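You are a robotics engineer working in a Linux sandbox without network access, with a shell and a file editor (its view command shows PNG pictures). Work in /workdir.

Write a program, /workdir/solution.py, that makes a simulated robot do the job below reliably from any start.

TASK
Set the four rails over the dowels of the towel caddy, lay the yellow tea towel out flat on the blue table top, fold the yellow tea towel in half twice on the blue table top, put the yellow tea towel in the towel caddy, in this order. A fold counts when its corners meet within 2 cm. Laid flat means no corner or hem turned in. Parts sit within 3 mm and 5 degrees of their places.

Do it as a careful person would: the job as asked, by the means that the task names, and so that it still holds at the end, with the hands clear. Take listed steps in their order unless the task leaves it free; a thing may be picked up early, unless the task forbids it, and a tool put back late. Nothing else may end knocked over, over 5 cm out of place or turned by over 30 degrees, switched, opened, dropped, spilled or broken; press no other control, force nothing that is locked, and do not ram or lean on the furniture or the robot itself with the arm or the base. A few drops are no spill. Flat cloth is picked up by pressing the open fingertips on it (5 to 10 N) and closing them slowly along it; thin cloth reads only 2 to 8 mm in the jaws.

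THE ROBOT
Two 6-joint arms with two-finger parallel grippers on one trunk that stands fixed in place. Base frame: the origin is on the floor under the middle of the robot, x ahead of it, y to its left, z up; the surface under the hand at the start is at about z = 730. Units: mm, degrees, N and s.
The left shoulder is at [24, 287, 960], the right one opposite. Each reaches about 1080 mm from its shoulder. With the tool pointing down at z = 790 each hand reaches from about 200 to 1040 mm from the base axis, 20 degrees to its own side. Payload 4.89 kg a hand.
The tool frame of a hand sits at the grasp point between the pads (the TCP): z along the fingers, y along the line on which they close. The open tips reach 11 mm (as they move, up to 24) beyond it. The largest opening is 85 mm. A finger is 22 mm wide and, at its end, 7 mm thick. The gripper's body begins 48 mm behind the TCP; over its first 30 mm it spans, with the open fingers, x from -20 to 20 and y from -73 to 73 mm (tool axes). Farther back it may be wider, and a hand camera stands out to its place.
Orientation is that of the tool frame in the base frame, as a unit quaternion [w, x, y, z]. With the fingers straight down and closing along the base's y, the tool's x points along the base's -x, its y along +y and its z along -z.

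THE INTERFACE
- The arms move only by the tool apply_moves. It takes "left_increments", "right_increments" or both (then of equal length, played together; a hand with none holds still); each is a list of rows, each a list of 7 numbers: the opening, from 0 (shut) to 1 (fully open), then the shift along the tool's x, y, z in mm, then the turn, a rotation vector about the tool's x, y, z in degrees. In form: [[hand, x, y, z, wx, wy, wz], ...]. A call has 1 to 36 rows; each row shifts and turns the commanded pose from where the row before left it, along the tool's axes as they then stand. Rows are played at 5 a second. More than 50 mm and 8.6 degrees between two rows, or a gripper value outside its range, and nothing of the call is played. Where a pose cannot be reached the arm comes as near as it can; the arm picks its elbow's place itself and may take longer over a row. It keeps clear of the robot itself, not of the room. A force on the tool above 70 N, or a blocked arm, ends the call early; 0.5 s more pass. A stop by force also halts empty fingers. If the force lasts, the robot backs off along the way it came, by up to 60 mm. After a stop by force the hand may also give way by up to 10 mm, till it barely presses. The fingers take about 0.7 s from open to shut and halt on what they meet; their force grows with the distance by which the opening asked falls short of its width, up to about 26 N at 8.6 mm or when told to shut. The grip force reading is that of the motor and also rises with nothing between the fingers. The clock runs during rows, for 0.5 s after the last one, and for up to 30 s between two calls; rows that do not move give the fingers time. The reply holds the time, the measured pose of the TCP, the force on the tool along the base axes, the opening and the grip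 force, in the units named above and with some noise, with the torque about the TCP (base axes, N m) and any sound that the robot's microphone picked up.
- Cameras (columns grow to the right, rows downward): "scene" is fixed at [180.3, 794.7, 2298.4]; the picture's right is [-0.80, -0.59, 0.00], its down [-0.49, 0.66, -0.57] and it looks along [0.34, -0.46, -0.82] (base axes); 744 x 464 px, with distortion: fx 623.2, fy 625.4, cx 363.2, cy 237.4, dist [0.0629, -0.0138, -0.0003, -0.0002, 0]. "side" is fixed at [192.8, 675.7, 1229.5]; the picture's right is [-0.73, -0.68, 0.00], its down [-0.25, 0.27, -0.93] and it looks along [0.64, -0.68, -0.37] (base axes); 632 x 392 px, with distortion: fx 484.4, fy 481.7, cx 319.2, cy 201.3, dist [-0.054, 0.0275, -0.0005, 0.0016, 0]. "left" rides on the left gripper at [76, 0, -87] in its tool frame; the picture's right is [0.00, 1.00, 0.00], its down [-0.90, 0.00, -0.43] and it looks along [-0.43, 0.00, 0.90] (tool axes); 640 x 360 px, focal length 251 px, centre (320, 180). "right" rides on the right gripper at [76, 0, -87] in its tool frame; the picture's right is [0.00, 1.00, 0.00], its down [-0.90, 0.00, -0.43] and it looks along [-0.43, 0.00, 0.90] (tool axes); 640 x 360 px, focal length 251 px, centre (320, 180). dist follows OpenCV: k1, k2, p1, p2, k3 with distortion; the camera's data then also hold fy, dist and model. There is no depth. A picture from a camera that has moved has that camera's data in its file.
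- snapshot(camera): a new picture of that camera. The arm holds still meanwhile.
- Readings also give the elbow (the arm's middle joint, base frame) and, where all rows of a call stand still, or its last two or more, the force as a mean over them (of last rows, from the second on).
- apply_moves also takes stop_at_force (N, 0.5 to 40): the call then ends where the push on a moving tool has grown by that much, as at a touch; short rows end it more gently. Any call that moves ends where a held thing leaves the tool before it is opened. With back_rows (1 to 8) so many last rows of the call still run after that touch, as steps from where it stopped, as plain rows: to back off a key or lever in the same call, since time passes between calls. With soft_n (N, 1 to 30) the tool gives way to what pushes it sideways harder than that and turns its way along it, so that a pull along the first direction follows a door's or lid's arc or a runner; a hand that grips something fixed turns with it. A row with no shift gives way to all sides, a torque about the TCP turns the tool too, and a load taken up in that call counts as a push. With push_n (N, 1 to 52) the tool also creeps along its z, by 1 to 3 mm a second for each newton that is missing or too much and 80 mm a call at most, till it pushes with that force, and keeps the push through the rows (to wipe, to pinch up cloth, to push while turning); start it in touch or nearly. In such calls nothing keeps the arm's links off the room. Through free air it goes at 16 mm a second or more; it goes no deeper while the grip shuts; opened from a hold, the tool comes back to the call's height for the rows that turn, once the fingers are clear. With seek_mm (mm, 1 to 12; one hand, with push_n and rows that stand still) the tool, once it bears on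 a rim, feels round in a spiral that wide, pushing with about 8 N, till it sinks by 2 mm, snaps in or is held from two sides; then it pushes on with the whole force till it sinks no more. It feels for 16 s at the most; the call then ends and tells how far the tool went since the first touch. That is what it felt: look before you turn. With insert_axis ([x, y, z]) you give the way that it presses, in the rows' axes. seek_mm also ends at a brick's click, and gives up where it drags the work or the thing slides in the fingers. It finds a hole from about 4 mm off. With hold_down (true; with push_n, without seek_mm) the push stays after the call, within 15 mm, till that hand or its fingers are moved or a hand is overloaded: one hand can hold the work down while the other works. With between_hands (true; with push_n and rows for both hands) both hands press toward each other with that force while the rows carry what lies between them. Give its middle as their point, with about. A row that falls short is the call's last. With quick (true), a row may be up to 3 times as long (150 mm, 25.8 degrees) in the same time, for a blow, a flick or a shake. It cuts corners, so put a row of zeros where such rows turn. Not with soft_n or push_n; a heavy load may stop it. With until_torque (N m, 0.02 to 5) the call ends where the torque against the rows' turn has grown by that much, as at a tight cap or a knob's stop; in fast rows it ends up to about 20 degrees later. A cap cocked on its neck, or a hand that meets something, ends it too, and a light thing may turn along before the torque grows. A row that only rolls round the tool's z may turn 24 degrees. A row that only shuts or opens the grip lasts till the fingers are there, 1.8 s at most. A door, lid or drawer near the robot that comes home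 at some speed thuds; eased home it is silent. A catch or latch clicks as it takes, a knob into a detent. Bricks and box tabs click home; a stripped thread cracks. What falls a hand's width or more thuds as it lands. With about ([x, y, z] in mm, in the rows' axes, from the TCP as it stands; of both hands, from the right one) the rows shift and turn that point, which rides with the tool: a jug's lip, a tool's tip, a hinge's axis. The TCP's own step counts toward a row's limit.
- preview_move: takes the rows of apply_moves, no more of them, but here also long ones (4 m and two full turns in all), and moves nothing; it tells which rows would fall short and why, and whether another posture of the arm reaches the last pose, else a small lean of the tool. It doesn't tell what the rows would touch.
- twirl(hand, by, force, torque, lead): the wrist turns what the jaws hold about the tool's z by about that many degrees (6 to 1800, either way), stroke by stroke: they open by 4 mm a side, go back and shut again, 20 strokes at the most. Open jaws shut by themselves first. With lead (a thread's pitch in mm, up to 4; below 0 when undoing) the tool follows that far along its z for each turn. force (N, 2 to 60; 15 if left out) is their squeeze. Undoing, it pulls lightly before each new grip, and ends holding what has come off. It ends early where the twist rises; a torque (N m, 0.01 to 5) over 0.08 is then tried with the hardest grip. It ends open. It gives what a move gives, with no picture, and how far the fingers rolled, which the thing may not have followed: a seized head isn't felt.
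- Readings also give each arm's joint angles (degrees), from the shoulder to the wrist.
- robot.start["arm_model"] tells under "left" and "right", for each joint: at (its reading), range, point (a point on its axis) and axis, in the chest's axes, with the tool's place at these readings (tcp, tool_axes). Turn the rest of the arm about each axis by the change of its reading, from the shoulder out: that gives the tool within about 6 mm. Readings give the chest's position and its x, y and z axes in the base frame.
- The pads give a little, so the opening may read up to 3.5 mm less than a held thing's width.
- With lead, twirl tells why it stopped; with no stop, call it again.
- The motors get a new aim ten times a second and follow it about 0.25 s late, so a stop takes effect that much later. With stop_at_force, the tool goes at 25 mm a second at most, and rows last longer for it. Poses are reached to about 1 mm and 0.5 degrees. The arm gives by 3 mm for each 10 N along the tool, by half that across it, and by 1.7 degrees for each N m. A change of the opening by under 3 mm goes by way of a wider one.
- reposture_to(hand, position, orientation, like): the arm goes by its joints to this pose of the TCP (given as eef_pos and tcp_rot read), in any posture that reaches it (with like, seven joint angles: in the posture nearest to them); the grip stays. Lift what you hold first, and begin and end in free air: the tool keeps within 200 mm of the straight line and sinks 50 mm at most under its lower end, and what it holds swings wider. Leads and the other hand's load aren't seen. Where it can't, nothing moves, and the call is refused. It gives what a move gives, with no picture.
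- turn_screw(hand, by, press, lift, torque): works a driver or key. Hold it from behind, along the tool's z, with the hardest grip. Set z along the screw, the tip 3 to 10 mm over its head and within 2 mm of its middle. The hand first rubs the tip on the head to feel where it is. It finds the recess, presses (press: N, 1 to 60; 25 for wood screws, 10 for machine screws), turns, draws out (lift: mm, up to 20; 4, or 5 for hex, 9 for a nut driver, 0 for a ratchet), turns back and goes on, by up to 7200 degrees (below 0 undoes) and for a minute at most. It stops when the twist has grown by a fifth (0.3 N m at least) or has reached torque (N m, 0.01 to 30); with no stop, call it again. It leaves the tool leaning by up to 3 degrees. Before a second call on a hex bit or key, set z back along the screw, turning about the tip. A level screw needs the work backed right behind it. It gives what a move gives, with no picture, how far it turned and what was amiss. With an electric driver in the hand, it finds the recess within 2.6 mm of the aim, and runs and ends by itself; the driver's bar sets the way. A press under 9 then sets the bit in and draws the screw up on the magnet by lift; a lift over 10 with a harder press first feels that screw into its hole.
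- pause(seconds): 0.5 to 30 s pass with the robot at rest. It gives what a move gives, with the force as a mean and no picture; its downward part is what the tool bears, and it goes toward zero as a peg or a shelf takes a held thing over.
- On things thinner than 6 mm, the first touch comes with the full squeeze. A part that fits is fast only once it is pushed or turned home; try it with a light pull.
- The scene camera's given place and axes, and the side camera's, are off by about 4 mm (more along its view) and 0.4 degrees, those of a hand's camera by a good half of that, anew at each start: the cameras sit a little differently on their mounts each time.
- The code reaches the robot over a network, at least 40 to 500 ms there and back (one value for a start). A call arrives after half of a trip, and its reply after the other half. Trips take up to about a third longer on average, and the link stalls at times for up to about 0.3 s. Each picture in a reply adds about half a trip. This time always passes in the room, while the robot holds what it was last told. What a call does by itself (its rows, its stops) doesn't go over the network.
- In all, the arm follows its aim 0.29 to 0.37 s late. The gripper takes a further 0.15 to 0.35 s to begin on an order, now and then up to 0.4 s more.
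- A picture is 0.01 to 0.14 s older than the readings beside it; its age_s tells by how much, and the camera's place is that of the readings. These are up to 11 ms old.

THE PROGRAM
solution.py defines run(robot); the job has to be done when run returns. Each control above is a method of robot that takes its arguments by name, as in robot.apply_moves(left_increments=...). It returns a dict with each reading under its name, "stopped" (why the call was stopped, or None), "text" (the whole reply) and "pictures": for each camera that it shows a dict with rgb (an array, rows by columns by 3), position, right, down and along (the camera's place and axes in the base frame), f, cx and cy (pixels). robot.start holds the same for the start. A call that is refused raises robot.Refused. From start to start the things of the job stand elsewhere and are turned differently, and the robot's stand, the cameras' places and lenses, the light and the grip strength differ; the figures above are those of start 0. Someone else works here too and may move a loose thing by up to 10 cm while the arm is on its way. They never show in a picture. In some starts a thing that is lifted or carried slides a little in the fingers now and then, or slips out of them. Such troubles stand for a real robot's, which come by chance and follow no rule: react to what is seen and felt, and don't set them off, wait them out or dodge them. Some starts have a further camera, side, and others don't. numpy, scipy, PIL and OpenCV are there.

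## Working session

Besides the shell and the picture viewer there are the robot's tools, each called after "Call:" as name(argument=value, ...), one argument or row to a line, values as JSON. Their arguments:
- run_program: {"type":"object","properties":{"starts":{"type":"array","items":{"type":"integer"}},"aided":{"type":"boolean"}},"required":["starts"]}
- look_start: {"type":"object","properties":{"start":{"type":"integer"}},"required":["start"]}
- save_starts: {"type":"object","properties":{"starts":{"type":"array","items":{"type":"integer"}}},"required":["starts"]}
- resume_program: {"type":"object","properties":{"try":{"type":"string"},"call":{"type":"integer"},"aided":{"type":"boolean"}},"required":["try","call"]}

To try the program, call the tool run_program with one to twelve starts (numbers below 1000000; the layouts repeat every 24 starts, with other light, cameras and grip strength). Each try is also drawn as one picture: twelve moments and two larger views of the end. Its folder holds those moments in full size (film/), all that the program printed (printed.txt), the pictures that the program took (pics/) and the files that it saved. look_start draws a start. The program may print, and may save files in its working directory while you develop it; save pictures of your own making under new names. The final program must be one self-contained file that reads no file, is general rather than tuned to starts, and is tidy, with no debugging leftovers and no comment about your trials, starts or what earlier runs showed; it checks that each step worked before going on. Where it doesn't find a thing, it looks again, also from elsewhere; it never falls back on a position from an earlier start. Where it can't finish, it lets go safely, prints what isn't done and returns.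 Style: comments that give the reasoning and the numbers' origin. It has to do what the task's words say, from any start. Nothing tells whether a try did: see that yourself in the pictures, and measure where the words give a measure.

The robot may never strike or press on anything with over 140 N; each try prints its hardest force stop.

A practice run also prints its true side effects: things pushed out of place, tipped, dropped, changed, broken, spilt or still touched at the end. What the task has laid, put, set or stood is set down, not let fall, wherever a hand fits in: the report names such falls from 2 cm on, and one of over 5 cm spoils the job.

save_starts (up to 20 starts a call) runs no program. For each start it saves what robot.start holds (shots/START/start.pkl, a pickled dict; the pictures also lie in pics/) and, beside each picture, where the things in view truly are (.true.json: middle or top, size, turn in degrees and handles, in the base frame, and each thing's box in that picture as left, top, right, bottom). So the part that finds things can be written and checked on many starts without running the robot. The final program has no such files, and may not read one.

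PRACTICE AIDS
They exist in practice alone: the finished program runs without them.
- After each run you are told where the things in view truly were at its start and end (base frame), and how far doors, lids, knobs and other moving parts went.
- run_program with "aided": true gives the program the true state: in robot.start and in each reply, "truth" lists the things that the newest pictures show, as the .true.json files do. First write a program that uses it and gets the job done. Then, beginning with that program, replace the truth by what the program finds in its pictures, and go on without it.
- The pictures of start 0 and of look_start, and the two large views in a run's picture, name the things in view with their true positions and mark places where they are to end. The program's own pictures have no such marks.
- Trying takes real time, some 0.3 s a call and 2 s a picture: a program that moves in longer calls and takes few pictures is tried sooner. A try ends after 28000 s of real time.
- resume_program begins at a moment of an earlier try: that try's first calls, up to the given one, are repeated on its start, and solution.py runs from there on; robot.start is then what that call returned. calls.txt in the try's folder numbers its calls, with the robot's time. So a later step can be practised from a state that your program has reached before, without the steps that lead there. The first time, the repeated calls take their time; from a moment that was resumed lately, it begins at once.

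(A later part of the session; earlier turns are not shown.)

```bash
cd /workdir && ls dev && wc -l dev/p*.py && cat dev/mk.sh && cat dev/ex24.py && cat dev/xlib.py
```

```text
base0.py
cam.py
ed.py
ex1.py
ex10.py
ex11.py
ex12.py
ex13.py
ex14.py
ex15.py
ex16.py
ex17.py
ex18.py
ex19.py
ex2.py
ex20.py
ex21.py
ex22.py
ex23.py
ex24.py
ex25.py
ex3.py
ex4.py
ex5.py
ex6.py
ex7.py
ex8.py
ex9.py
kin.py
last.sh
mk.sh
mont.py
n.sh
off.py
old
p1_motion.py
p2_vision.py
p3_rails.py
p4_outline.py
p5_towel.py
p6_fold.py
p7_job.py
r.sh
s.sh
xlib.py
  188 dev/p1_motion.py
  245 dev/p2_vision.py
  326 dev/p3_rails.py
  154 dev/p4_outline.py
  453 dev/p5_towel.py
  129 dev/p6_fold.py
   64 dev/p7_job.py
 1559 total
cd /workdir; cat dev/p1_motion.py dev/p2_vision.py dev/p3_rails.py $(ls dev/p4*.py dev/p5*.py dev/p6*.py dev/p7*.py 2>/dev/null) dev/xlib.py "$@" > solution.py; python3 -m py_compile solution.py
def main(robot):
    LIMIT[0]=1000
    j=Job(robot); ST[0]=j.station; j.run()
import time
LOGS=[]
def LOG(*a): open("moves.log","a").write(" ".join(map(str,a))+"\n")
Z=730
def things(a,name): return [t for t in a.now['truth'] if t['name']==name]
def snap(a,c):
    r=a.robot.snapshot(camera=c); a.now.update(r); return r['pictures'][c]
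def tw(a,c='scene'):
    snap(a,c); t=things(a,'yellow tea towel')
    if not t: snap(a,'scene'); t=things(a,'yellow tea towel')
    t=t[0]; C=np.array(t['own_corners']); print('TOWEL',C.astype(int).tolist(),t['lies_open'],t['top_z'],[round(np.linalg.norm(C[i]-C[i-1])) for i in range(4)],'call',N[0]); return C
N=[0]; LIMIT=[1e9]
class Stop(Exception): pass
class Count:
    def __init__(s,r): s.r=r; s.start=r.start; s.Refused=r.Refused
    def __getattr__(s,k):
        def f(**kw):
            N[0]+=1; r=getattr(s.r,k)(**kw)
            if r.get('time',0)>LIMIT[0]: NOTE('END'); raise Stop()
            return r
        return f
def pinch(a,spots,w=40,force=7,rows=3,lift=40):
    a.follow({h:[(at(p,840),R,w),(at(p,768),)] for h,(p,R) in spots.items()})
    for h,(p,R) in spots.items():
        a.go(h,at(p,735),step=6,stop_at_force=4,rest=0)
        a.follow({h:[(None,None,w*(1-i/rows)) for i in range(rows+1)]},push_n=force)
        a.go(h,a.aim[h][0]+[0,0,8])
    a.follow({h:[(a.aim[h][0]+[0,0,lift],)] for h in spots})
    print('PINCH',[a.width(h) for h in spots])
def drag(a,h,p,q,R=DOWN,force=4,w=0):
    R=a.lean(h,at(p,750),R)
    a.follow({h:[(at(p,840),R,w),(at(p,768),)]})
    a.go(h,at(p,735),step=6,stop_at_force=3,rest=0)
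    a.go(h,at(q,a.aim[h][0][2]),step=10,push_n=force)
    a.go(h,a.aim[h][0]+[0,0,60])
def hem_pinch(a,h,E,v,bite,w,rise,force=7,rows=3,yaw=None,lift=30,end=None):
    """E hem point, v outward unit; inner finger `rise` higher than the outer."""
    u=np.array([v[1],-v[0]]); R0=facing(heading(u) if yaw is None else yaw)
    def RR(w): return turn([u[0],u[1],0],-np.degrees(np.arcsin(rise/(max(w,end or w0)+7))))@R0
    w0=w
    R=RR(w); P=at(E-v*(bite-w/2),0)-R[:,2]*20*[1,1,0]
    a.follow({h:[(at(P,820),R,w),(at(P,766),)]})
    a.go(h,at(P,735),step=6,stop_at_force=4,rest=0)
    a.follow({h:[(None,None,w)]*2},push_n=force,rest=3)
    print('  touch z',a.pose(h)[0][2],'F',a.force(h),'torque',np.array(a.now[h+'_torque'])[:2]@u)
    a.follow({h:[(None,RR(w*(1-i/rows)),w*(1-i/rows)) for i in range(1,rows+1)]},push_n=force)
    z=a.pose(h)[0]; w1=a.width(h)
    a.go(h,a.aim[h][0]+[0,0,lift],R0)
    print('PINCH',(bite,w,rise,force),z,w1,a.width(h))
    return P[:2]
np.set_printoptions(suppress=True,linewidth=200)
def NOTE(*a): open("notes.log","a").write("[%d] "%N[0]+" ".join(map(str,a))+"\n")
def run(robot):
    import traceback
    try: main(Count(robot))
    except Stop: pass
    except Exception as e:
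        open("trace.log","w").write(traceback.format_exc()); print("CRASH",repr(e)[:150],N[0])
ST=[None]
def SHOW(view,o):
    z=TABLE+3
    img=np.stack([view.read(view.rgb[...,k],o.plan,z) for k in (2,1,0)],-1).astype(np.uint8)
    img[o.mask & ~ndimage.binary_erosion(o.mask)]=(0,0,255)
    cv2.imwrite("o%04d.png"%N[0],img[::-1,::-1])
def TRUTH(tag,cam=None):
    a=ST[0].arms
    if 'truth' not in a.now: return
    if cam: snap(a,cam)
    t=things(a,'yellow tea towel')
    if not t: return NOTE('TRUE',tag,'unseen')
    t=t[0]; C=np.array(t['own_corners'])
    NOTE('TRUE',tag,str(C.astype(int).tolist()).replace(' ',''),t['lies_open'],t['top_z'],[round(np.linalg.norm(C[i]-C[i-1])) for i in range(4)])
    return C
def SNAP(c=None):
    a=ST[0].arms; snap(a,c if c else 'side' if 'side' in a.robot.start['pictures'] else 'scene')
def begin(robot):
    st=Station(robot); ST[0]=st
    st.park('left'); st.find_caddy(); st.park('right')
    try: st.calibrate('left',[((0,0),450,0),((0,0),370,-90),((-70,50),240,0),((0,20),400,70),((0,150),400,0)])
    except Trouble as e: NOTE('TROUBLE',e)
    return st
def SHOW2(view,mask,tip):
    img=view.rgb[...,::-1].astype(np.uint8).copy(); img[mask & ~ndimage.binary_erosion(mask)]=(0,0,255)
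    if tip is not None: cv2.circle(img,tuple(int(v) for v in view.pixel(tip[:2],tip[2])),5,(0,255,0),1)
    cv2.imwrite("h%04d.png"%N[0],img[::-1,::-1])
def REP(o):
    m,ang,size=o.box(); e=o.side(-1)
    NOTE('SEEN box',m.round(),round(ang,1),size.round(),'area',round(o.area/TOWEL.prod(),2),'slack',round(o.slack(),1),'bl',round(o.bluntness(),1),'xmin',round(o.rim[:,0].min()),'hem',o.hems().round().astype(int).tolist(),round(o.stray(*e)))
    TRUTH('')
def SHOW3(view,m):
    plan=grid(m-150,m+150,1.5); img=np.stack([view.read(view.rgb[...,k],plan,TABLE+6) for k in (2,1,0)],-1).astype(np.uint8)
    cv2.rectangle(img,(70,70),(130,130),(0,0,255),1); cv2.imwrite("s%04d.png"%N[0],img[::-1,::-1])
```

```bash
cd /workdir && cat dev/p1_motion.py dev/p2_vision.py
```

```text
import collections
import contextlib
import copy
import itertools

import numpy as np
import cv2
from scipy import ndimage, optimize, spatial
from scipy.spatial.transform import Rotation

HANDS = ("left", "right")
DOWN = np.diag([-1.0, 1.0, -1.0])      # fingers down, closing along the base's y
UP = np.array([0.0, 0.0, 1.0])
FULL_OPENING = 85.0
CAMERA = np.array([76.0, 0.0, -87.0])  # a hand camera's place in its tool frame


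class Trouble(Exception):
    """A step did not work; the caller looks again and tries anew."""


class Slipped(Trouble):
    """What a hand held has left it."""


class Missed(Trouble):
    """A grip did not take, and nothing has been lifted."""


def unit(v):
    v = np.asarray(v, float)
    return v / np.linalg.norm(v)


def turn(axis, degrees):
    return Rotation.from_rotvec(unit(axis) * degrees, degrees=True).as_matrix()


def heading(v):
    return np.degrees(np.arctan2(v[1], v[0]))


def direction(degrees):
    return np.array([np.cos(np.radians(degrees)), np.sin(np.radians(degrees))])


def wrap(degrees, period=360.0):
    return (degrees + period / 2) % period - period / 2


def at(xy, z):
    return np.array([xy[0], xy[1], z], float)


def facing(yaw, tilt=0.0):
    """Tool down with its camera looking along `yaw`, then tipped that way about the closing line."""
    return turn(UP, yaw) @ turn([0, 1, 0], -tilt) @ DOWN


class Arms:
    """Absolute moves for both hands on top of the robot's relative rows."""

    def __init__(self, robot):
        self.robot = robot
        self.now = dict(robot.start)
        self.aim = {h: self.pose(h) for h in HANDS}
        self.opening = {h: FULL_OPENING if self.width(h) > 20 else 0.0 for h in HANDS}
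        self.base = {"left": np.array([60., 420, 960]), "right": np.array([60., -420, 960])}

    def pose(self, hand):
        w, x, y, z = self.now[hand + "_tcp_rot"]
        return np.array(self.now[hand + "_eef_pos"]), Rotation.from_quat([x, y, z, w]).as_matrix()

    def width(self, hand):
        return self.now[hand + "_grip_width"]

    def force(self, hand):
        return np.array(self.now[hand + "_contact_force"])

    def stretch(self, hand, p, R):
        """How far upper arm and forearm (817 mm together) must reach for this pose."""
        side = 1 if hand == "right" else -1
        wrist = np.asarray(p) - 242 * R[:, 2] - self.base[hand]
        plane = np.arctan2(wrist[1], wrist[0]) - side * np.arcsin(134 / np.hypot(*wrist[:2]))
        across = np.array([-np.sin(plane), np.cos(plane), 0])
        return np.linalg.norm(wrist - side * 134 * across - 100 * unit(np.cross(R[:, 2], across)))

    def tilt_for(self, hand, poses, most):
        """The least tipping about the closing line that brings all these (position, yaw) within reach."""
        return next((t for t in range(0, most, 5) if all(self.stretch(hand, p, facing(yaw, t)) <= 800 for p, yaw in poses)), most)

    def lean(self, hand, p, R=DOWN, axis=None, limit=795):
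        """R, tipped outward (about `axis`, if given) just as far as reaching p calls for."""
        out = np.asarray(p) - self.base[hand]
        outward = np.array([out[1], -out[0], 0.0])
        axis = outward if axis is None else axis * np.sign(axis @ outward)
        choices = [turn(axis, t) @ R for t in range(0, 88, 3)]
        reach = np.array([self.stretch(hand, p, c) for c in choices])
        return choices[int(np.argmax(reach <= max(limit, reach.min())))]

    def send(self, rows, **options):
        try:
            reply = self.robot.apply_moves(**{h + "_increments": r for h, r in rows.items()}, **options)
        except self.robot.Refused as refused:
            raise Trouble(str(refused)) from refused
        self.now.update(reply)
        return reply

    def rows(self, routes, step):
        rows = {h: [] for h in routes}
        state = {h: (*self.aim[h], self.opening[h]) for h in routes}
        for leg in zip(*routes.values()):
            legs, count = {}, 1
            for h, goal in zip(routes, leg):
                goal = list(goal) + [None] * (3 - len(goal))
                p, R, opening = (old if new is None else new for old, new in zip(state[h], goal))
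                spin = Rotation.from_matrix(state[h][1].T @ R).as_rotvec(degrees=True)
                shift = np.asarray(p, float) - state[h][0]
                legs[h] = (shift, spin, state[h][1], opening)
                count = max(count, int(np.ceil(np.linalg.norm(shift) / step)), int(np.ceil(np.linalg.norm(spin) / 8.4)))
                state[h] = (np.asarray(p, float), R, opening)
            for h, (shift, spin, R, opening) in legs.items():
                for _ in range(count):
                    rows[h].append([float(v) for v in (opening / FULL_OPENING, *(R.T @ shift / count), *(spin / count))])
                    R = R @ Rotation.from_rotvec(spin / count, degrees=True).as_matrix()
        return rows, state

    def follow(self, routes, step=48.0, rest=0, **options):
        """Play waypoints (position, orientation, opening; None keeps one) for one or both hands."""
        rows, goal = self.rows(routes, step)
        for h in rows:
            rows[h] += [[rows[h][-1][0]] + [0.0] * 6] * rest
            self.opening[h] = goal[h][2]
        for first in range(0, len(next(iter(rows.values()))), 36):
            reply = self.send({h: r[first:first + 36] for h, r in rows.items()}, **options)
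            short = "out of reach" in reply["text"]
            if reply["stopped"] or short:
                break
        why = reply["stopped"] or ""
        if "passed its limit" in why:
            self.now.update(self.robot.pause(seconds=1.0))          # the arm backs off after these readings
        for h in routes:
            astray = np.linalg.norm(self.pose(h)[0] - goal[h][0]) > 9
            self.aim[h] = self.pose(h) if astray or short or why or "push_n" in options else goal[h][:2]
            if rest:                                                # settled: take up what the long moves have missed
                self.aim[h] = self.pose(h)[0], self.aim[h][1]
            LOG(h, "%.1f" % np.degrees(Rotation.from_matrix(goal[h][1].T @ self.pose(h)[1]).magnitude()), np.round(goal[h][0], 1), reply[h + "_eef_pos"], reply[h + "_contact_force"], reply[h + "_grip_width"], reply[h + "_grip_force"], reply["time"], N[0], (reply["stopped"] or "")[:70])
        if short:
            raise Trouble([line for line in reply["text"].split("\n") if "out of reach" in line][0])
        if "left the tool" in why:
            raise Slipped(why)
        if why and "as much as was asked" not in why:
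            raise Trouble(why)
        return bool(why)

    def go(self, hand, p=None, R=None, opening=None, **options):
        return self.follow({hand: [(p, R, opening)]}, **options)

    def trim(self, hand, p, R, within=0.35):
        """The arm lands up to 3 mm off its aim; nudge it until the readings agree."""
        for _ in range(4):
            self.aim[hand] = q, Q = self.pose(hand)
            if np.linalg.norm((q - p)[:2]) < within and Rotation.from_matrix(Q.T @ R).magnitude() * 70 < within:
                return
            self.go(hand, p, R)

    def rise(self, hand, z, **options):
        p = self.aim[hand][0]
        self.go(hand, at(p, max(p[2], z)), **options)

    def get_clear(self, hand, z):
        """Open and rise after trouble, whatever else is reported on the way."""
        for _ in range(3):
            with contextlib.suppress(Trouble):
                if self.opening[hand] < 25:
                    self.go(hand, opening=self.width(hand) + 25)
                p, R = self.aim[hand]
                if p[2] < z:
                    self.go(hand, at(p, z), self.lean(hand, at(p, z), R, limit=805))
                return

    def press(self, hand, force, rows=3, **options):
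        """Push straight down with this force. Ending early is the normal outcome of a seek."""
        down = [float(v) for v in self.pose(hand)[1].T @ -UP]
        still = [[self.opening[hand] / FULL_OPENING] + [0.0] * 6] * rows
        reply = self.send({hand: still}, push_n=force, insert_axis=down, **options)
        self.aim[hand] = self.pose(hand)
        LOG(hand, "press", force, options, reply[hand + "_eef_pos"], reply[hand + "_contact_force"], reply["time"], (reply["stopped"] or "")[:80])


# ---------------------------------------------------------------- seeing

TABLE = 730.0                          # height of the table top, as the task gives it
# Sizes of the things, in mm. The dowels stand 140 apart, half a rail's thickness inside each edge.
BOARD = np.array([316.0, 248.0])
BOARD_TOP = TABLE + 12
DOWEL_LENGTH = 14.0
RAIL_LENGTH, RAIL_THICK, RAIL_HEIGHT = 220.0, 16.0, 40.0
HOLE_PITCH = 140.0
TOWEL = np.array([496.0, 356.0])


def rotation2(degrees):
    return turn(UP, degrees)[:2, :2]


def across(v):
    return np.array([-v[1], v[0]])


class View:
    """One picture of a hand camera, with its geometry and its colours."""

    def __init__(self, picture, mount=np.zeros(6), table_colour=None, opening=FULL_OPENING):
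        self.picture = picture
        self.rgb = np.asarray(picture["rgb"]).astype(np.float32)
        self.f, self.centre = picture["f"], np.array([picture["cx"], picture["cy"]]) - 0.5
        self.remount(mount)
        # The own fingers reach up to row 215; wide open, they leave a window between them.
        self.clear = np.zeros(self.rgb.shape[:2], np.float32)
        self.clear[1:200, 1:-1] = 1
        if opening > 80:
            self.clear[200:330, 245:395] = 1
        # Colours are log ratios to the table's blue, which cancels each camera's cast and gain.
        soft = cv2.GaussianBlur(self.rgb, (0, 0), 0.8) + 4
        self.table_colour = self.bluest(soft) if table_colour is None else table_colour
        red, self.light, blue = np.moveaxis(np.log(soft / self.table_colour), 2, 0)
        self.redness, self.yellowness = red - self.light, self.light - blue

    def remount(self, mount):
        """Apply a correction (shift in mm, turn in degrees, camera axes) to the camera's given place."""
        axes = np.array([self.picture[k] for k in ("right", "down", "along")], float).T
        self.position = np.array(self.picture["position"], float) + axes @ mount[:3]
        self.axes = axes @ Rotation.from_rotvec(mount[3:], degrees=True).as_matrix()

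    def bluest(self, soft):
        colours = soft[:200].reshape(-1, 3)
        warmth = np.log(colours[:, 0] / colours[:, 2])
        return np.median(colours[warmth < np.percentile(warmth, 12) + 0.1], axis=0)

    def pixel(self, xy, z):
        xy = np.asarray(xy, float)
        points = np.concatenate([xy, np.broadcast_to(z, xy.shape[:-1])[..., None]], axis=-1)
        d = (points - self.position) @ self.axes
        return self.centre + self.f * d[..., :2] / np.maximum(d[..., 2:], 1e-3)

    def ray(self, uv):
        uv = (np.asarray(uv, float) - self.centre) / self.f
        return np.concatenate([uv, np.ones(uv.shape[:-1] + (1,))], axis=-1) @ self.axes.T

    def ground(self, uv, z):
        d = self.ray(uv)
        return self.position[:2] + d[..., :2] * (z - self.position[2]) / np.minimum(d[..., 2:], -1e-3)

    def read(self, image, xy, z):
        """An image's values where the points (xy, z) appear; zero outside the picture."""
        uv = self.pixel(xy, z)
        return ndimage.map_coordinates(image.astype(np.float32), [uv[..., 1], uv[..., 0]], order=1)

    def sees(self, xy, z):
        return self.read(self.clear, xy, z) > 0.99

    def hide_rail(self, middle, yaw, top):
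        """Take what a rail covers out of the usable part of the picture."""
        corners = middle + np.array([[1, 1], [1, -1], [-1, -1], [-1, 1]]) * [RAIL_LENGTH / 2, RAIL_THICK / 2] @ rotation2(-yaw)
        outline = np.vstack([self.pixel(corners, top), self.pixel(corners, top - RAIL_HEIGHT)])
        cv2.fillConvexPoly(self.clear, cv2.convexHull(np.clip(outline, -9999, 9999).round().astype(np.int32)), 0.0)

    # Against the table the board measures redness 0.4 and yellowness 0.6, a rail 0.45 and 0.35,
    # the towel 0.4 and 0.85. Glare and shade move these by some 0.15.
    def warm(self):
        return np.clip((self.redness + self.yellowness - 0.35) / 0.4, 0, 1)

    def brown(self):
        not_board = np.clip((0.58 - self.yellowness - 0.2 * self.light) / 0.15, 0, 1)
        return np.clip((self.redness - 0.15) / 0.17, 0, 1) * not_board


def grid(low, high, cell):
    """World xy of the cells of a plan view; rows run along x and columns along y."""
    return np.stack(np.meshgrid(*(np.arange(a, b, cell) for a, b in zip(low, high)), indexing="ij"), axis=-1)


def spot_patch(view, image, size, z, low=(560, -800), high=(960, 600), cell=4.0):
    """(x, y, yaw) and contrast of the rectangle of this size that stands out most from its rim."""
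    reach = cell * np.ceil((np.linalg.norm(size) / 2 + 16) / cell)
    plan = grid(np.array(low) - reach, np.array(high) + reach, cell)
    seen = view.sees(plan, z).astype(np.float32)
    values = view.read(image, plan, z) * seen
    allowed = ((plan >= low) & (plan <= high)).all(-1)
    cells = grid([-reach] * 2, [reach + 1] * 2, cell)

    def mean(part, least_seen):
        total, share = (cv2.filter2D(a, -1, part / part.sum()) for a in (values, seen))
        return total / np.maximum(share, least_seen)

    best, highest = np.zeros(3), -np.inf
    for yaw in np.arange(-90, 90, cell * 0.75):
        local = cells @ rotation2(yaw)
        outside = (np.abs(local) - np.array(size) / 2).max(-1)
        rim = (outside > 0) & (outside < 16)
        # Each half of the rim counts by itself, or the border of a large patch would pass too.
        rims = np.maximum(mean(rim & (local[..., 1] > 0), 0.4), mean(rim & (local[..., 1] < 0), 0.4))
        score = np.where(allowed, mean(outside < 0, 0.75) - rims, -np.inf)
        if score.max() > highest:
            best, highest = np.r_[plan.reshape(-1, 2)[score.argmax()], yaw], score.max()
    return best, highest


def board_edges(view, pose, search):
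    """Pixels on the outline of the board's top within `search` mm of `pose`, and each one's side."""
    pixels, sides = [], []
    steps = np.arange(-search - 3, search + 3.1, 0.25)
    for side in range(4):
        out = direction(pose[2] + 90 * side)
        half, span = BOARD[side % 2] / 2, BOARD[1 - side % 2] / 2
        along = np.arange(4 - span, span - 3, 2.0)
        along = along[np.abs(np.abs(along) - HOLE_PITCH / 2) > 9]
        lines = pose[:2] + along[:, None, None] * across(out) + (half + steps)[:, None] * out
        # Red falls off from the bright top both to the table and to the board's own side face.
        red = view.read(view.rgb[..., 0], lines, BOARD_TOP)
        pixel_mm = np.linalg.norm(at(pose[:2] + half * out, BOARD_TOP) - view.position) / view.f
        fall = -ndimage.gaussian_filter1d(red, 2.5 * pixel_mm, axis=1, order=1)
        wood = view.read(view.warm(), lines - 2 * pixel_mm * out, BOARD_TOP)
        for line, drop, on_board, seen in zip(lines, fall, wood, view.sees(lines, BOARD_TOP)):
            k = 12 + np.argmax(drop[12:-12])
            peak = np.clip(drop[k - 12:k + 13] - drop[k] / 2, 0, None)
            if seen[k - 12:k + 13].all() and seen[len(seen) // 2] and on_board[k - 12] > 0.5 and drop[k] * pixel_mm > 1.5:
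                pixels.append(view.pixel(peak @ line[k - 12:k + 13] / peak.sum(), BOARD_TOP))
                sides.append(side)
    return np.reshape(pixels, (-1, 2)), np.array(sides, int)


def edge_misfit(view, pose, pixels, sides):
    """How far outside the board's outline at `pose` the edge pixels lie, in pixels."""
    points = view.ground(pixels, BOARD_TOP)
    out = direction(pose[2] + 90 * sides).T
    distance = np.hypot(np.linalg.norm(points - view.position[:2], axis=1), view.position[2] - BOARD_TOP)
    return (((points - pose[:2]) * out).sum(1) - BOARD[sides % 2] / 2) * view.f / distance


def fit_board(views, pose, mount, free_mount=False, searches=(14, 5, 3)):
    """Fit the board's pose, and if asked the camera's mount, to its outline in these views.

    Also returns how many edge points agree with the result on each side, and their share of all.
    """
    x = np.r_[pose, mount, -0.2]
    prior = np.r_[pose, np.zeros(6), -0.2]
    # The task puts a hand camera's error at some 2.5 mm and 0.25 degrees; the last unknown is
    # the fraction of a pixel by which blur moves every edge.
    slack = np.r_[3, 3, 1, np.full(3, 2.5), np.full(3, 0.25), 0.2]
    free = np.r_[np.ones(3), np.full(7, free_mount)].astype(bool)
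    for search in searches:
        edges = [board_edges(v, x[:3], search) for v in views]

        def misfit(values):
            x[free] = values
            for v in views:
                v.remount(x[3:9])
            errors = [edge_misfit(v, x[:3], *e) - x[9] for v, e in zip(views, edges)]
            return np.concatenate([0.3 * (x - prior) / slack * free] + errors)

        fit = optimize.least_squares(misfit, x[free], loss="soft_l1" if search > 5 else "cauchy", f_scale=0.3)
        good = np.abs(misfit(fit.x)[len(x):]) < 0.7
    sides = np.concatenate([e[1] for e in edges])
    return x[:3], x[3:9], np.bincount(sides[good], minlength=4), good.sum() / max(len(good), 1)


def find_holes(view, z, low, high):
    """Middles and contrasts of the dark round spots, of a rail hole's size, on the plane at height z."""
    plan = grid(low, high, 1.0)
    light = view.read(np.log(view.rgb[..., 0] + 6), plan, z)
    xx, yy, xy = (9 * ndimage.gaussian_filter(light, 3.0, order=o) for o in ((2, 0), (0, 2), (1, 1)))
    # The smaller curvature is large in a pit only, not in the dark gap between two rails.
    pit = (xx + yy) / 2 - np.hypot((xx - yy) / 2, xy)
    pit *= ndimage.binary_erosion(view.sees(plan, z), iterations=5)
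    holes = []
    for i, j in np.argwhere((pit == ndimage.maximum_filter(pit, 9)) & (pit > 0.04)):
        near = np.s_[i - 4:i + 5, j - 4:j + 5]
        weight = np.clip(pit[near] - pit[i, j] / 2, 0, None)
        holes.append((np.tensordot(weight, plan[near], 2) / weight.sum(), pit[i, j]))
    return holes


Rail = collections.namedtuple("Rail", "middle yaw top")


def find_rails(view, z, low, high):
    """The upright rails whose tops are at z: two holes at the right pitch, joined by dark wood."""
    holes = find_holes(view, z, low, high)
    pairs = []
    for (i, (a, first)), (j, (b, second)) in itertools.combinations(enumerate(holes), 2):
        error = abs(np.linalg.norm(b - a) - HOLE_PITCH)
        if error > 4:
            continue
        along = unit(b - a)
        top = (a + b) / 2 + grid([-56, -4], [57, 5], 4.0) @ np.array([along, across(along)])
        rims = np.array([p + 7.5 * s * along for p in (a, b) for s in (-1, 1)])
        reddish = np.mean(view.read(view.redness, top, z) > 0.22)
        dark = np.median(view.read(view.light, top, z)) < 0 and np.median(view.read(view.yellowness, top, z)) < 0.55
        even = np.std(view.read(view.light, top, z))
        if reddish > 0.9 and dark and view.read(view.redness, rims, z).min() > 0.18:
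            pairs.append((min(first, second) * (1 - error / 8) / (1 + 5 * even), i, j, (a + b) / 2, heading(along)))
    rails, used = [], set()
    for score, i, j, middle, yaw in sorted(pairs, key=lambda pair: -pair[0]):
        if score > 0.045 and not {i, j} & used:
            used |= {i, j}
            rails.append(Rail(middle, wrap(yaw, 180), z))
    return rails


def held_hole(view, expected, along, z):
    """Middle of a held rail's hole near `expected`, by its rim: what shows through it may be dark or light."""
    centres = expected + grid([-16, -2], [16.1, 2.1], 0.25) @ np.array([along, across(along)])
    spokes = direction(np.arange(0, 360, 15)).T
    inner, outer = (np.stack([view.read(image, centres[:, :, None] + radius * spokes, z)
                              for image in (view.light, view.light + view.redness)]) for radius in (3.9, 5.1))
    # The share of the rim that shows a step in brightness: over 0.75 at a hole, under 0.45 on plain wood.
    score = np.minimum(np.abs(outer - inner).max(0) / 0.15, 1).mean(-1)
    return centres[score > 0.93 * score.max()].mean(0) if score.max() > 0.58 else None


def held_top(view, middle, along, z):
    """Height of a held rail's top, expected near z, from how wide it looks below the camera."""
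    steps = np.arange(5, 11.5, 0.1)
    spine = middle + np.r_[-84:-77, -62:-36][:, None, None] * along
    half = []
    for side in (-1, 1):
        lines = spine + side * steps[:, None] * across(along)
        colours = np.stack([view.read(np.log(view.rgb[..., k] + 8), lines, z) for k in range(3)], axis=-1)
        change = np.linalg.norm(ndimage.gaussian_filter1d(colours, 3, axis=1, order=1), axis=-1)
        half.append(steps[change.argmax(1)])
    return view.position[2] - (view.position[2] - z) * RAIL_THICK / np.median(half[0] + half[1])
```

```bash
cd /workdir && cat dev/p3_rails.py
```

```text
# ---------------------------------------------------------------- looking around

def slot(caddy, side):
    """A rail's place on a side of the board (0 far, 1 left, 2 near, 3 right)."""
    middle = caddy[:2] + direction(caddy[2] + 90 * side) * (BOARD[side % 2] - RAIL_THICK) / 2
    return Rail(middle, caddy[2] + (0 if side % 2 else 90), BOARD_TOP + RAIL_HEIGHT)


class Station:
    """The arms together with what has been learnt about their cameras and about the caddy."""

    # Offset from the caddy, height and heading of the views that calibrate each camera.
    LOOKS = {"left": [((0, 0), 450, 0), ((0, 0), 370, -90), ((-70, 50), 240, 0), ((0, 20), 400, 70), ((0, 150), 400, 0)],
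             "right": [((0, 0), 450, 0), ((0, 0), 370, -90), ((-70, 0), 230, 0), ((0, 0), 370, 90), ((0, 0), 420, 160),
                       ((0, -150), 400, 0)]}

    def __init__(self, robot):
        self.robot = robot
        self.arms = Arms(robot)
        self.mount = {h: np.zeros(6) for h in HANDS}
        self.table_colour = {h: None for h in HANDS}
        self.caddy = None              # x, y, yaw of the board
        self.railed = set()            # the sides that have their rail

    def view(self, hand):
        reply = self.robot.snapshot(camera=hand)
        self.arms.now.update(reply)
        view = View(reply["pictures"][hand], self.mount[hand], self.table_colour[hand], self.arms.width(hand))
        self.table_colour[hand] = view.table_colour
        return view

    def look(self, hand, xy, height, yaw=0.0, tilt=0.0):
        """A view from `height` over the table, with xy in the middle of the part that the fingers leave free."""
        # With the tool pointing down, that middle is 11.3 degrees ahead of the vertical.
        R = facing(yaw, tilt)
        p = at(xy - direction(yaw) * height * np.tan(np.radians(11.3 + tilt)), TABLE + height) - R @ CAMERA
        self.arms.go(hand, p, self.arms.lean(hand, p, R), FULL_OPENING, rest=1 + (tilt > 0))
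        return self.view(hand)

    def park(self, hand):
        self.arms.rise(hand, TABLE + 200)
        self.arms.go(hand, [560, 430 if hand == "left" else -430, TABLE + 330], DOWN)

    def caddy_in(self, view, hand):
        """The caddy's pose in this view, or None. Set rails hide the edges, so their holes stand in."""
        guess, contrast = spot_patch(view, view.warm(), BOARD, BOARD_TOP)
        NOTE("spot", guess, round(contrast, 2))
        if contrast < 0.4:
            return None
        bare = copy.copy(view)
        bare.clear = view.clear.copy()
        if self.railed:
            rails = find_rails(view, BOARD_TOP + RAIL_HEIGHT, guess[:2] - 220, guess[:2] + 220)
            found = [(side, r) for side in self.railed for r in rails
                     if np.linalg.norm(r.middle - slot(guess, side).middle) < 45
                     and abs(wrap(r.yaw - slot(guess, side).yaw, 180)) < 6]
            unmoved = any(np.linalg.norm(r.middle - slot(self.caddy, side).middle) < 3 for side, r in found)
            if len(found) < min(len(self.railed), 2) and not unmoved:
                return None
            guess[2] += np.median([wrap(r.yaw - slot(guess, side).yaw, 180) for side, r in found])
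            guess[:2] += np.median([r.middle - slot(guess, side).middle for side, r in found], axis=0)
            for side in self.railed:
                bare.hide_rail(*slot(guess, side))
        pose, _, support, share = fit_board([bare], guess, self.mount[hand], searches=(4, 3) if self.railed else (14, 5, 3))
        NOTE("fit", guess.round(1), pose.round(2), support, round(share, 2))
        if len(self.railed) == 4:
            return guess
        both_ways = self.railed or min(support[::2].sum(), support[1::2].sum()) >= 20
        return pose if both_ways and support.sum() >= 30 and share > 0.55 else None

    def find_caddy(self, hand="right"):
        """Check that the caddy is where it was; if it is not, search the table for it."""
        known = [] if self.caddy is None else [(self.caddy[:2], 500), (self.caddy[:2] + [70, -30], 540), (self.caddy[:2] + [110, 0], 380)]
        for xy, height in known + [((790, -150), 520), ((790, 50), 580), ((830, -350), 580)]:
            view = self.look(hand, np.array(xy), height)
            pose = self.caddy_in(view, hand)
            if pose is not None:
                # One picture is less exact than the calibration, so only a clear shift counts.
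                if self.caddy is None or np.abs((pose - self.caddy) * [1, 1, 2.5]).max() > 1.5:
                    self.caddy = pose
                return view
        raise Trouble("the towel caddy is not to be seen")

    def calibrate(self, hand):
        """Correct a camera's mount: the bare board must come out the same from every side and height."""
        for _ in range(3):
            self.park("left")
            self.find_caddy()
            if hand == "left":
                self.park("right")
            views = [self.look(hand, self.caddy[:2] + offset, height, yaw) for offset, height, yaw in self.LOOKS[hand]]
            pose, mount, support, share = fit_board(views, self.caddy, self.mount[hand], free_mount=True)
            NOTE("CAL", hand, pose.round(2), mount.round(2), support, round(share, 2))
            if support.min() >= 50 and share >= 0.85:
                self.caddy, self.mount[hand] = pose, mount
                return
        print("The %s camera's views of the caddy disagree; its given place is used as it is." % hand)


# ---------------------------------------------------------------- the rails

RAIL_OPENING = 28.0                    # leaves 6 mm a side and still fits between rails 16 mm apart
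RAIL_CLEAR = BOARD_TOP + 2 * RAIL_HEIGHT + 8       # a carried rail's top, to pass 8 mm over the set ones


class Rails:
    """Sets the four rails with the right hand, which has both the rails and the caddy in reach."""

    def __init__(self, station):
        self.station, self.arms = station, station.arms
        self.shifts = itertools.cycle((0, -35, 35))        # a fallen rail is tried at another spot each time

    def run(self):
        station = self.station
        for _ in range(16):
            side = next(s for s in (0, 2, 1, 3) if s not in station.railed)
            try:
                rail = self.next_rail()
                if rail is not None:
                    self.set_rail(rail, side)
            except Trouble as trouble:
                print("rails:", str(trouble)[:90], N[0])
                self.free_hands()
            if len(station.railed) == 4:
                return
        raise Trouble("only %d of the four rails are set" % len(station.railed))

    def on_board(self, xy, margin=0.0):
        caddy = self.station.caddy
        return (np.abs((xy - caddy[:2]) @ rotation2(caddy[2])) < BOARD / 2 + margin).all()

    def loose_rails(self, view):
        """The rails that stand on the table or on the board, other than those that are set."""
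        caddy = self.station.caddy
        rails = [r for r in find_rails(view, TABLE + RAIL_HEIGHT, (560, -820), (1040, caddy[1] + 300))
                 if r.middle[0] < 960 and not self.on_board(r.middle, 12)]
        for r in find_rails(view, BOARD_TOP + RAIL_HEIGHT, caddy[:2] - 200, caddy[:2] + 200):
            if self.on_board(r.middle) and all(np.linalg.norm(r.middle - slot(caddy, s).middle) > 15 for s in self.station.railed):
                rails.append(r)
        return rails

    def next_rail(self):
        """A standing rail, measured from close above. A fallen one is stood up first, giving None."""
        station = self.station
        wanted = 4 - len(station.railed)
        views, standing = [], []
        for offset in (None, (-30, -280), (90, -380), (-60, -420), (50, -30)):
            views.append(station.find_caddy() if offset is None else station.look("right", station.caddy[:2] + offset, 420))
            standing += [r for r in self.loose_rails(views[-1]) if all(np.linalg.norm(r.middle - s.middle) > 15 for s in standing)]
            if len(standing) >= wanted:
                break
        else:
            fallen = self.fallen_rail(views, standing + [slot(station.caddy, s) for s in station.railed])
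            if fallen is not None:
                return self.stand_up(fallen)
        NOTE("standing", len(standing), "views", len(views))
        # Nearest first, so that no rail is carried over another.
        for rough in sorted(standing, key=lambda r: abs(r.middle[1] - station.caddy[1])):
            for rail in self.loose_rails(station.look("right", rough.middle, 310, rough.yaw)):
                if np.linalg.norm(rail.middle - rough.middle) < 15:
                    return rail
        raise Trouble("no loose rail is to be seen")

    def tilt_for(self, *rails):
        return self.arms.tilt_for("right", [(at(r.middle, r.top), r.yaw) for r in rails], most=30)

    def pick(self, rail, tilt):
        """Grip a standing rail by its middle; returns the height of the TCP over the rail's top."""
        arms, R = self.arms, facing(rail.yaw, tilt)
        along = direction(rail.yaw)
        arms.follow({"right": [(at(rail.middle, rail.top + 70), R, RAIL_OPENING), (at(rail.middle, rail.top + 32),)]})
        arms.trim("right", at(rail.middle, rail.top + 32), R, within=1.0)
        if held_hole(self.station.view("right"), rail.middle - along * HOLE_PITCH / 2, along, rail.top) is None:
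            raise Trouble("the rail is no longer where it was seen")
        # The pads then cover two thirds of the rail's height; a tipped hand stays higher for its camera's sake.
        if arms.go("right", at(rail.middle, rail.top - 4 + tilt / 4), step=8, stop_at_force=6):
            raise Trouble("the fingers met something beside the rail")
        arms.go("right", opening=0)
        if abs(arms.width("right") - RAIL_THICK) > 3:
            raise Trouble("the fingers did not close on a rail")
        return arms.pose("right")[0][2] - rail.top

    def in_hand(self, over):
        """Where the held rail's middle and top are, from the TCP; it may have slid since it was gripped."""
        view = self.station.view("right")
        if self.arms.width("right") < RAIL_THICK / 2:
            raise Slipped("the rail has left the fingers")
        p, R = self.arms.pose("right")
        along = unit(-R[:2, 0])
        top = held_top(view, p[:2], along, p[2] - over)
        NOTE("slide", round(top - (p[2] - over), 1))
        top = top if abs(top - (p[2] - over)) > 2 else p[2] - over
        hole = held_hole(view, p[:2] - along * HOLE_PITCH / 2, along, top)
        if hole is None:
            raise Trouble("the rail has slid too far in the fingers")
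        return along * ((hole - p[:2]) @ along + HOLE_PITCH / 2), p[2] - top

    def set_rail(self, rail, side):
        arms, caddy = self.arms, self.station.caddy
        place = slot(caddy, side)
        tilt = self.tilt_for(rail, place)
        over = self.pick(rail, tilt)
        R = facing(place.yaw, tilt)
        # The rail turns over the middle of the board and comes to its dowels low and from inside,
        # away from the leaflet and from the table's edge.
        inside = place.middle + 45 * unit(caddy[:2] - place.middle)
        way = [rail.middle, caddy[:2], inside] if side % 2 == 0 else [rail.middle, inside]
        arms.follow({"right": [(at(xy, RAIL_CLEAR + over), R if k else None) for k, xy in enumerate(way)]}, step=24)
        for seek in (4, 7):
            offset, over = self.in_hand(over)
            xy, seat = place.middle - offset, place.top + over
            hover = seat + DOWEL_LENGTH + 6
            arms.follow({"right": [(at(inside, hover),), (at(xy, hover),)]}, step=16)
            arms.trim("right", at(xy, hover), R)
            arms.go("right", at(xy, seat - 3), step=4, stop_at_force=4)
            NOTE("side", side, "tilt", tilt, "off", offset.round(1), "contact", (arms.pose("right")[0] - at(xy, seat)).round(1))
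            if arms.pose("right")[0][2] > seat + 4:
                arms.press("right", 15, seek_mm=seek)
                NOTE("  seek", (arms.pose("right")[0] - at(xy, seat)).round(1))
            if abs(arms.pose("right")[0][2] - seat) < 6:
                break
            arms.follow({"right": [(at(arms.aim["right"][0], hover),), (at(inside, hover), R)]}, step=12)
        else:
            raise Trouble("the rail did not find its dowels")
        arms.press("right", 20, rows=5)
        place = place._replace(middle=arms.pose("right")[0][:2] + offset)      # a seek may drag the caddy along
        arms.go("right", arms.aim["right"][0] + 3 * UP, opening=RAIL_OPENING)
        arms.rise("right", place.top + 70)
        self.check_seat(place)
        self.station.railed.add(side)

    def check_seat(self, place):
        inward = unit(self.station.caddy[:2] - place.middle)
        for shift, height in ((25, 330), (80, 400)):
            view = self.station.look("right", place.middle + shift * inward, height, place.yaw)
            for r in find_rails(view, place.top, place.middle - 130, place.middle + 130):
                NOTE("  seat", (r.middle - place.middle).round(1), round(wrap(r.yaw - place.yaw, 180), 1))
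                if np.linalg.norm(r.middle - place.middle) < 5 and abs(wrap(r.yaw - place.yaw, 180)) < 3:
                    return
        raise Trouble("the rail is not seen in its place")

    def put_on_board(self, hand, xy, opening):
        """Put a held rail down on the board, which is flat, free and far from the table's edges."""
        arms, caddy = self.arms, self.station.caddy
        tilt = np.degrees(np.arcsin(-arms.aim[hand][1][2, 0]))
        arms.rise(hand, RAIL_CLEAR + 5, step=24)
        arms.go(hand, at(xy, RAIL_CLEAR + 5), facing(caddy[2], tilt), step=24)
        arms.go(hand, at(xy, BOARD_TOP + 10), step=6, stop_at_force=4)
        arms.go(hand, arms.aim[hand][0] + UP, opening=opening)
        arms.rise(hand, RAIL_CLEAR + 40)

    def free_hands(self):
        """After trouble: set down what is still held, and get clear."""
        arms = self.arms
        for hand in HANDS:
            with contextlib.suppress(Trouble):
                if arms.opening[hand] == 0 and arms.width(hand) > RAIL_THICK / 2:
                    spot = self.station.caddy[:2] + [-10, 45 if hand == "left" else 0]
                    self.put_on_board(hand, spot, arms.width(hand) + 12)
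            arms.get_clear(hand, RAIL_CLEAR + 60)
        self.station.park("left")

    def fallen_rail(self, views, upright):
        """(x, y, yaw) of the brown bar that is none of the upright rails, or None."""
        def bar(view, low, high, cell):
            for rail in upright:
                view.hide_rail(*rail)
            return spot_patch(view, view.brown(), (RAIL_LENGTH, RAIL_HEIGHT), TABLE + RAIL_THICK + 6, low, high, cell)

        bars = [bar(view, (600, -760), (950, self.station.caddy[1] + 200), 4.0) for view in views]
        NOTE("bars", *[np.r_[b[0], round(b[1], 2)] for b in bars])
        for rough, _ in sorted(bars, key=lambda b: -b[1])[:3]:
            view = self.station.look("right", rough[:2], 380, rough[2])
            pose, contrast = bar(view, rough[:2] - 30, rough[:2] + 30, 2.0)
            NOTE("fallen", rough, pose, round(contrast, 2))
            if contrast > 0.25:
                return pose
        return None

    def pick_lying(self, pose, shift, tilt=0):
        """Grip a fallen rail across its width, `shift` from its middle."""
        arms = self.arms
        grip, R = pose[:2] + shift * direction(pose[2]), facing(pose[2], tilt)
        arms.follow({"right": [(at(grip, TABLE + 130), R, 60), (at(grip, TABLE + 85),)]})
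        arms.go("right", at(grip, TABLE + 10), step=6, stop_at_force=4)
        arms.go("right", arms.aim["right"][0] + 5 * UP)
        arms.go("right", opening=0)
        NOTE("lying", arms.pose("right")[0], arms.width("right"))
        if not RAIL_THICK - 3 < arms.width("right") < RAIL_HEIGHT + 6:
            arms.go("right", opening=60)
            raise Trouble("the fallen rail was not caught")

    def stand_up(self, pose):
        """Bring a fallen rail to the middle of the board, where it lies flat, and roll it upright there."""
        arms, caddy = self.arms, self.station.caddy
        if np.abs((pose - caddy) * [1, 1, 2]).max() > 45:
            if pose[1] > -400 and pose[2] < -45:
                pose = pose + [0, 0, 180]          # across the table, the hand can only tip away from its shoulder
            self.pick_lying(pose, next(self.shifts), self.tilt_for(Rail(pose[:2], pose[2], TABLE + 30)))
            return self.put_on_board("right", caddy[:2], arms.width("right") + 14)
        self.pick_lying(pose, 45)
        if arms.width("right") < RAIL_HEIGHT - 5:
            return self.put_on_board("right", caddy[:2] + [45, 0], RAIL_OPENING)
        # Each hand gives half of the quarter roll by leaning toward the other. The rail's middle lies
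        # 17 mm beyond the giving TCP; the taking hand grips 4 mm below the face that is to be the top.
        middle = at(caddy[:2] + [-15, 45], RAIL_CLEAR)
        ahead = np.array([1.0, 0.0, 0.0])
        giving, taking = turn(ahead, 45) @ DOWN, turn(ahead, -45) @ DOWN
        give = middle + 45 * ahead - 17 * giving[:, 2]
        take = middle - 40 * ahead - 16 * taking[:, 2]
        arms.follow({"left": [(take - 200 * taking[:, 2], taking, 40)]})
        arms.rise("right", RAIL_CLEAR, step=24)
        arms.follow({"right": [(give, giving)]}, step=24)
        arms.go("left", take - 45 * taking[:, 2])
        arms.go("left", take, step=8, stop_at_force=6)
        arms.go("left", opening=0)
        NOTE("handover", arms.width("left"), arms.force("left"), arms.pose("left")[0] - take, arms.pose("right")[0] - give)
        if abs(arms.width("left") - RAIL_THICK) > 4:
            arms.follow({"left": [(None, None, 40), (take - 200 * taking[:, 2],)]})
            raise Trouble("the left hand missed the rail")
        arms.go("right", opening=60)
        arms.go("right", give - 200 * giving[:, 2])
        self.put_on_board("left", middle[:2] - 40 * ahead[:2], RAIL_OPENING)
        self.station.park("left")
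```

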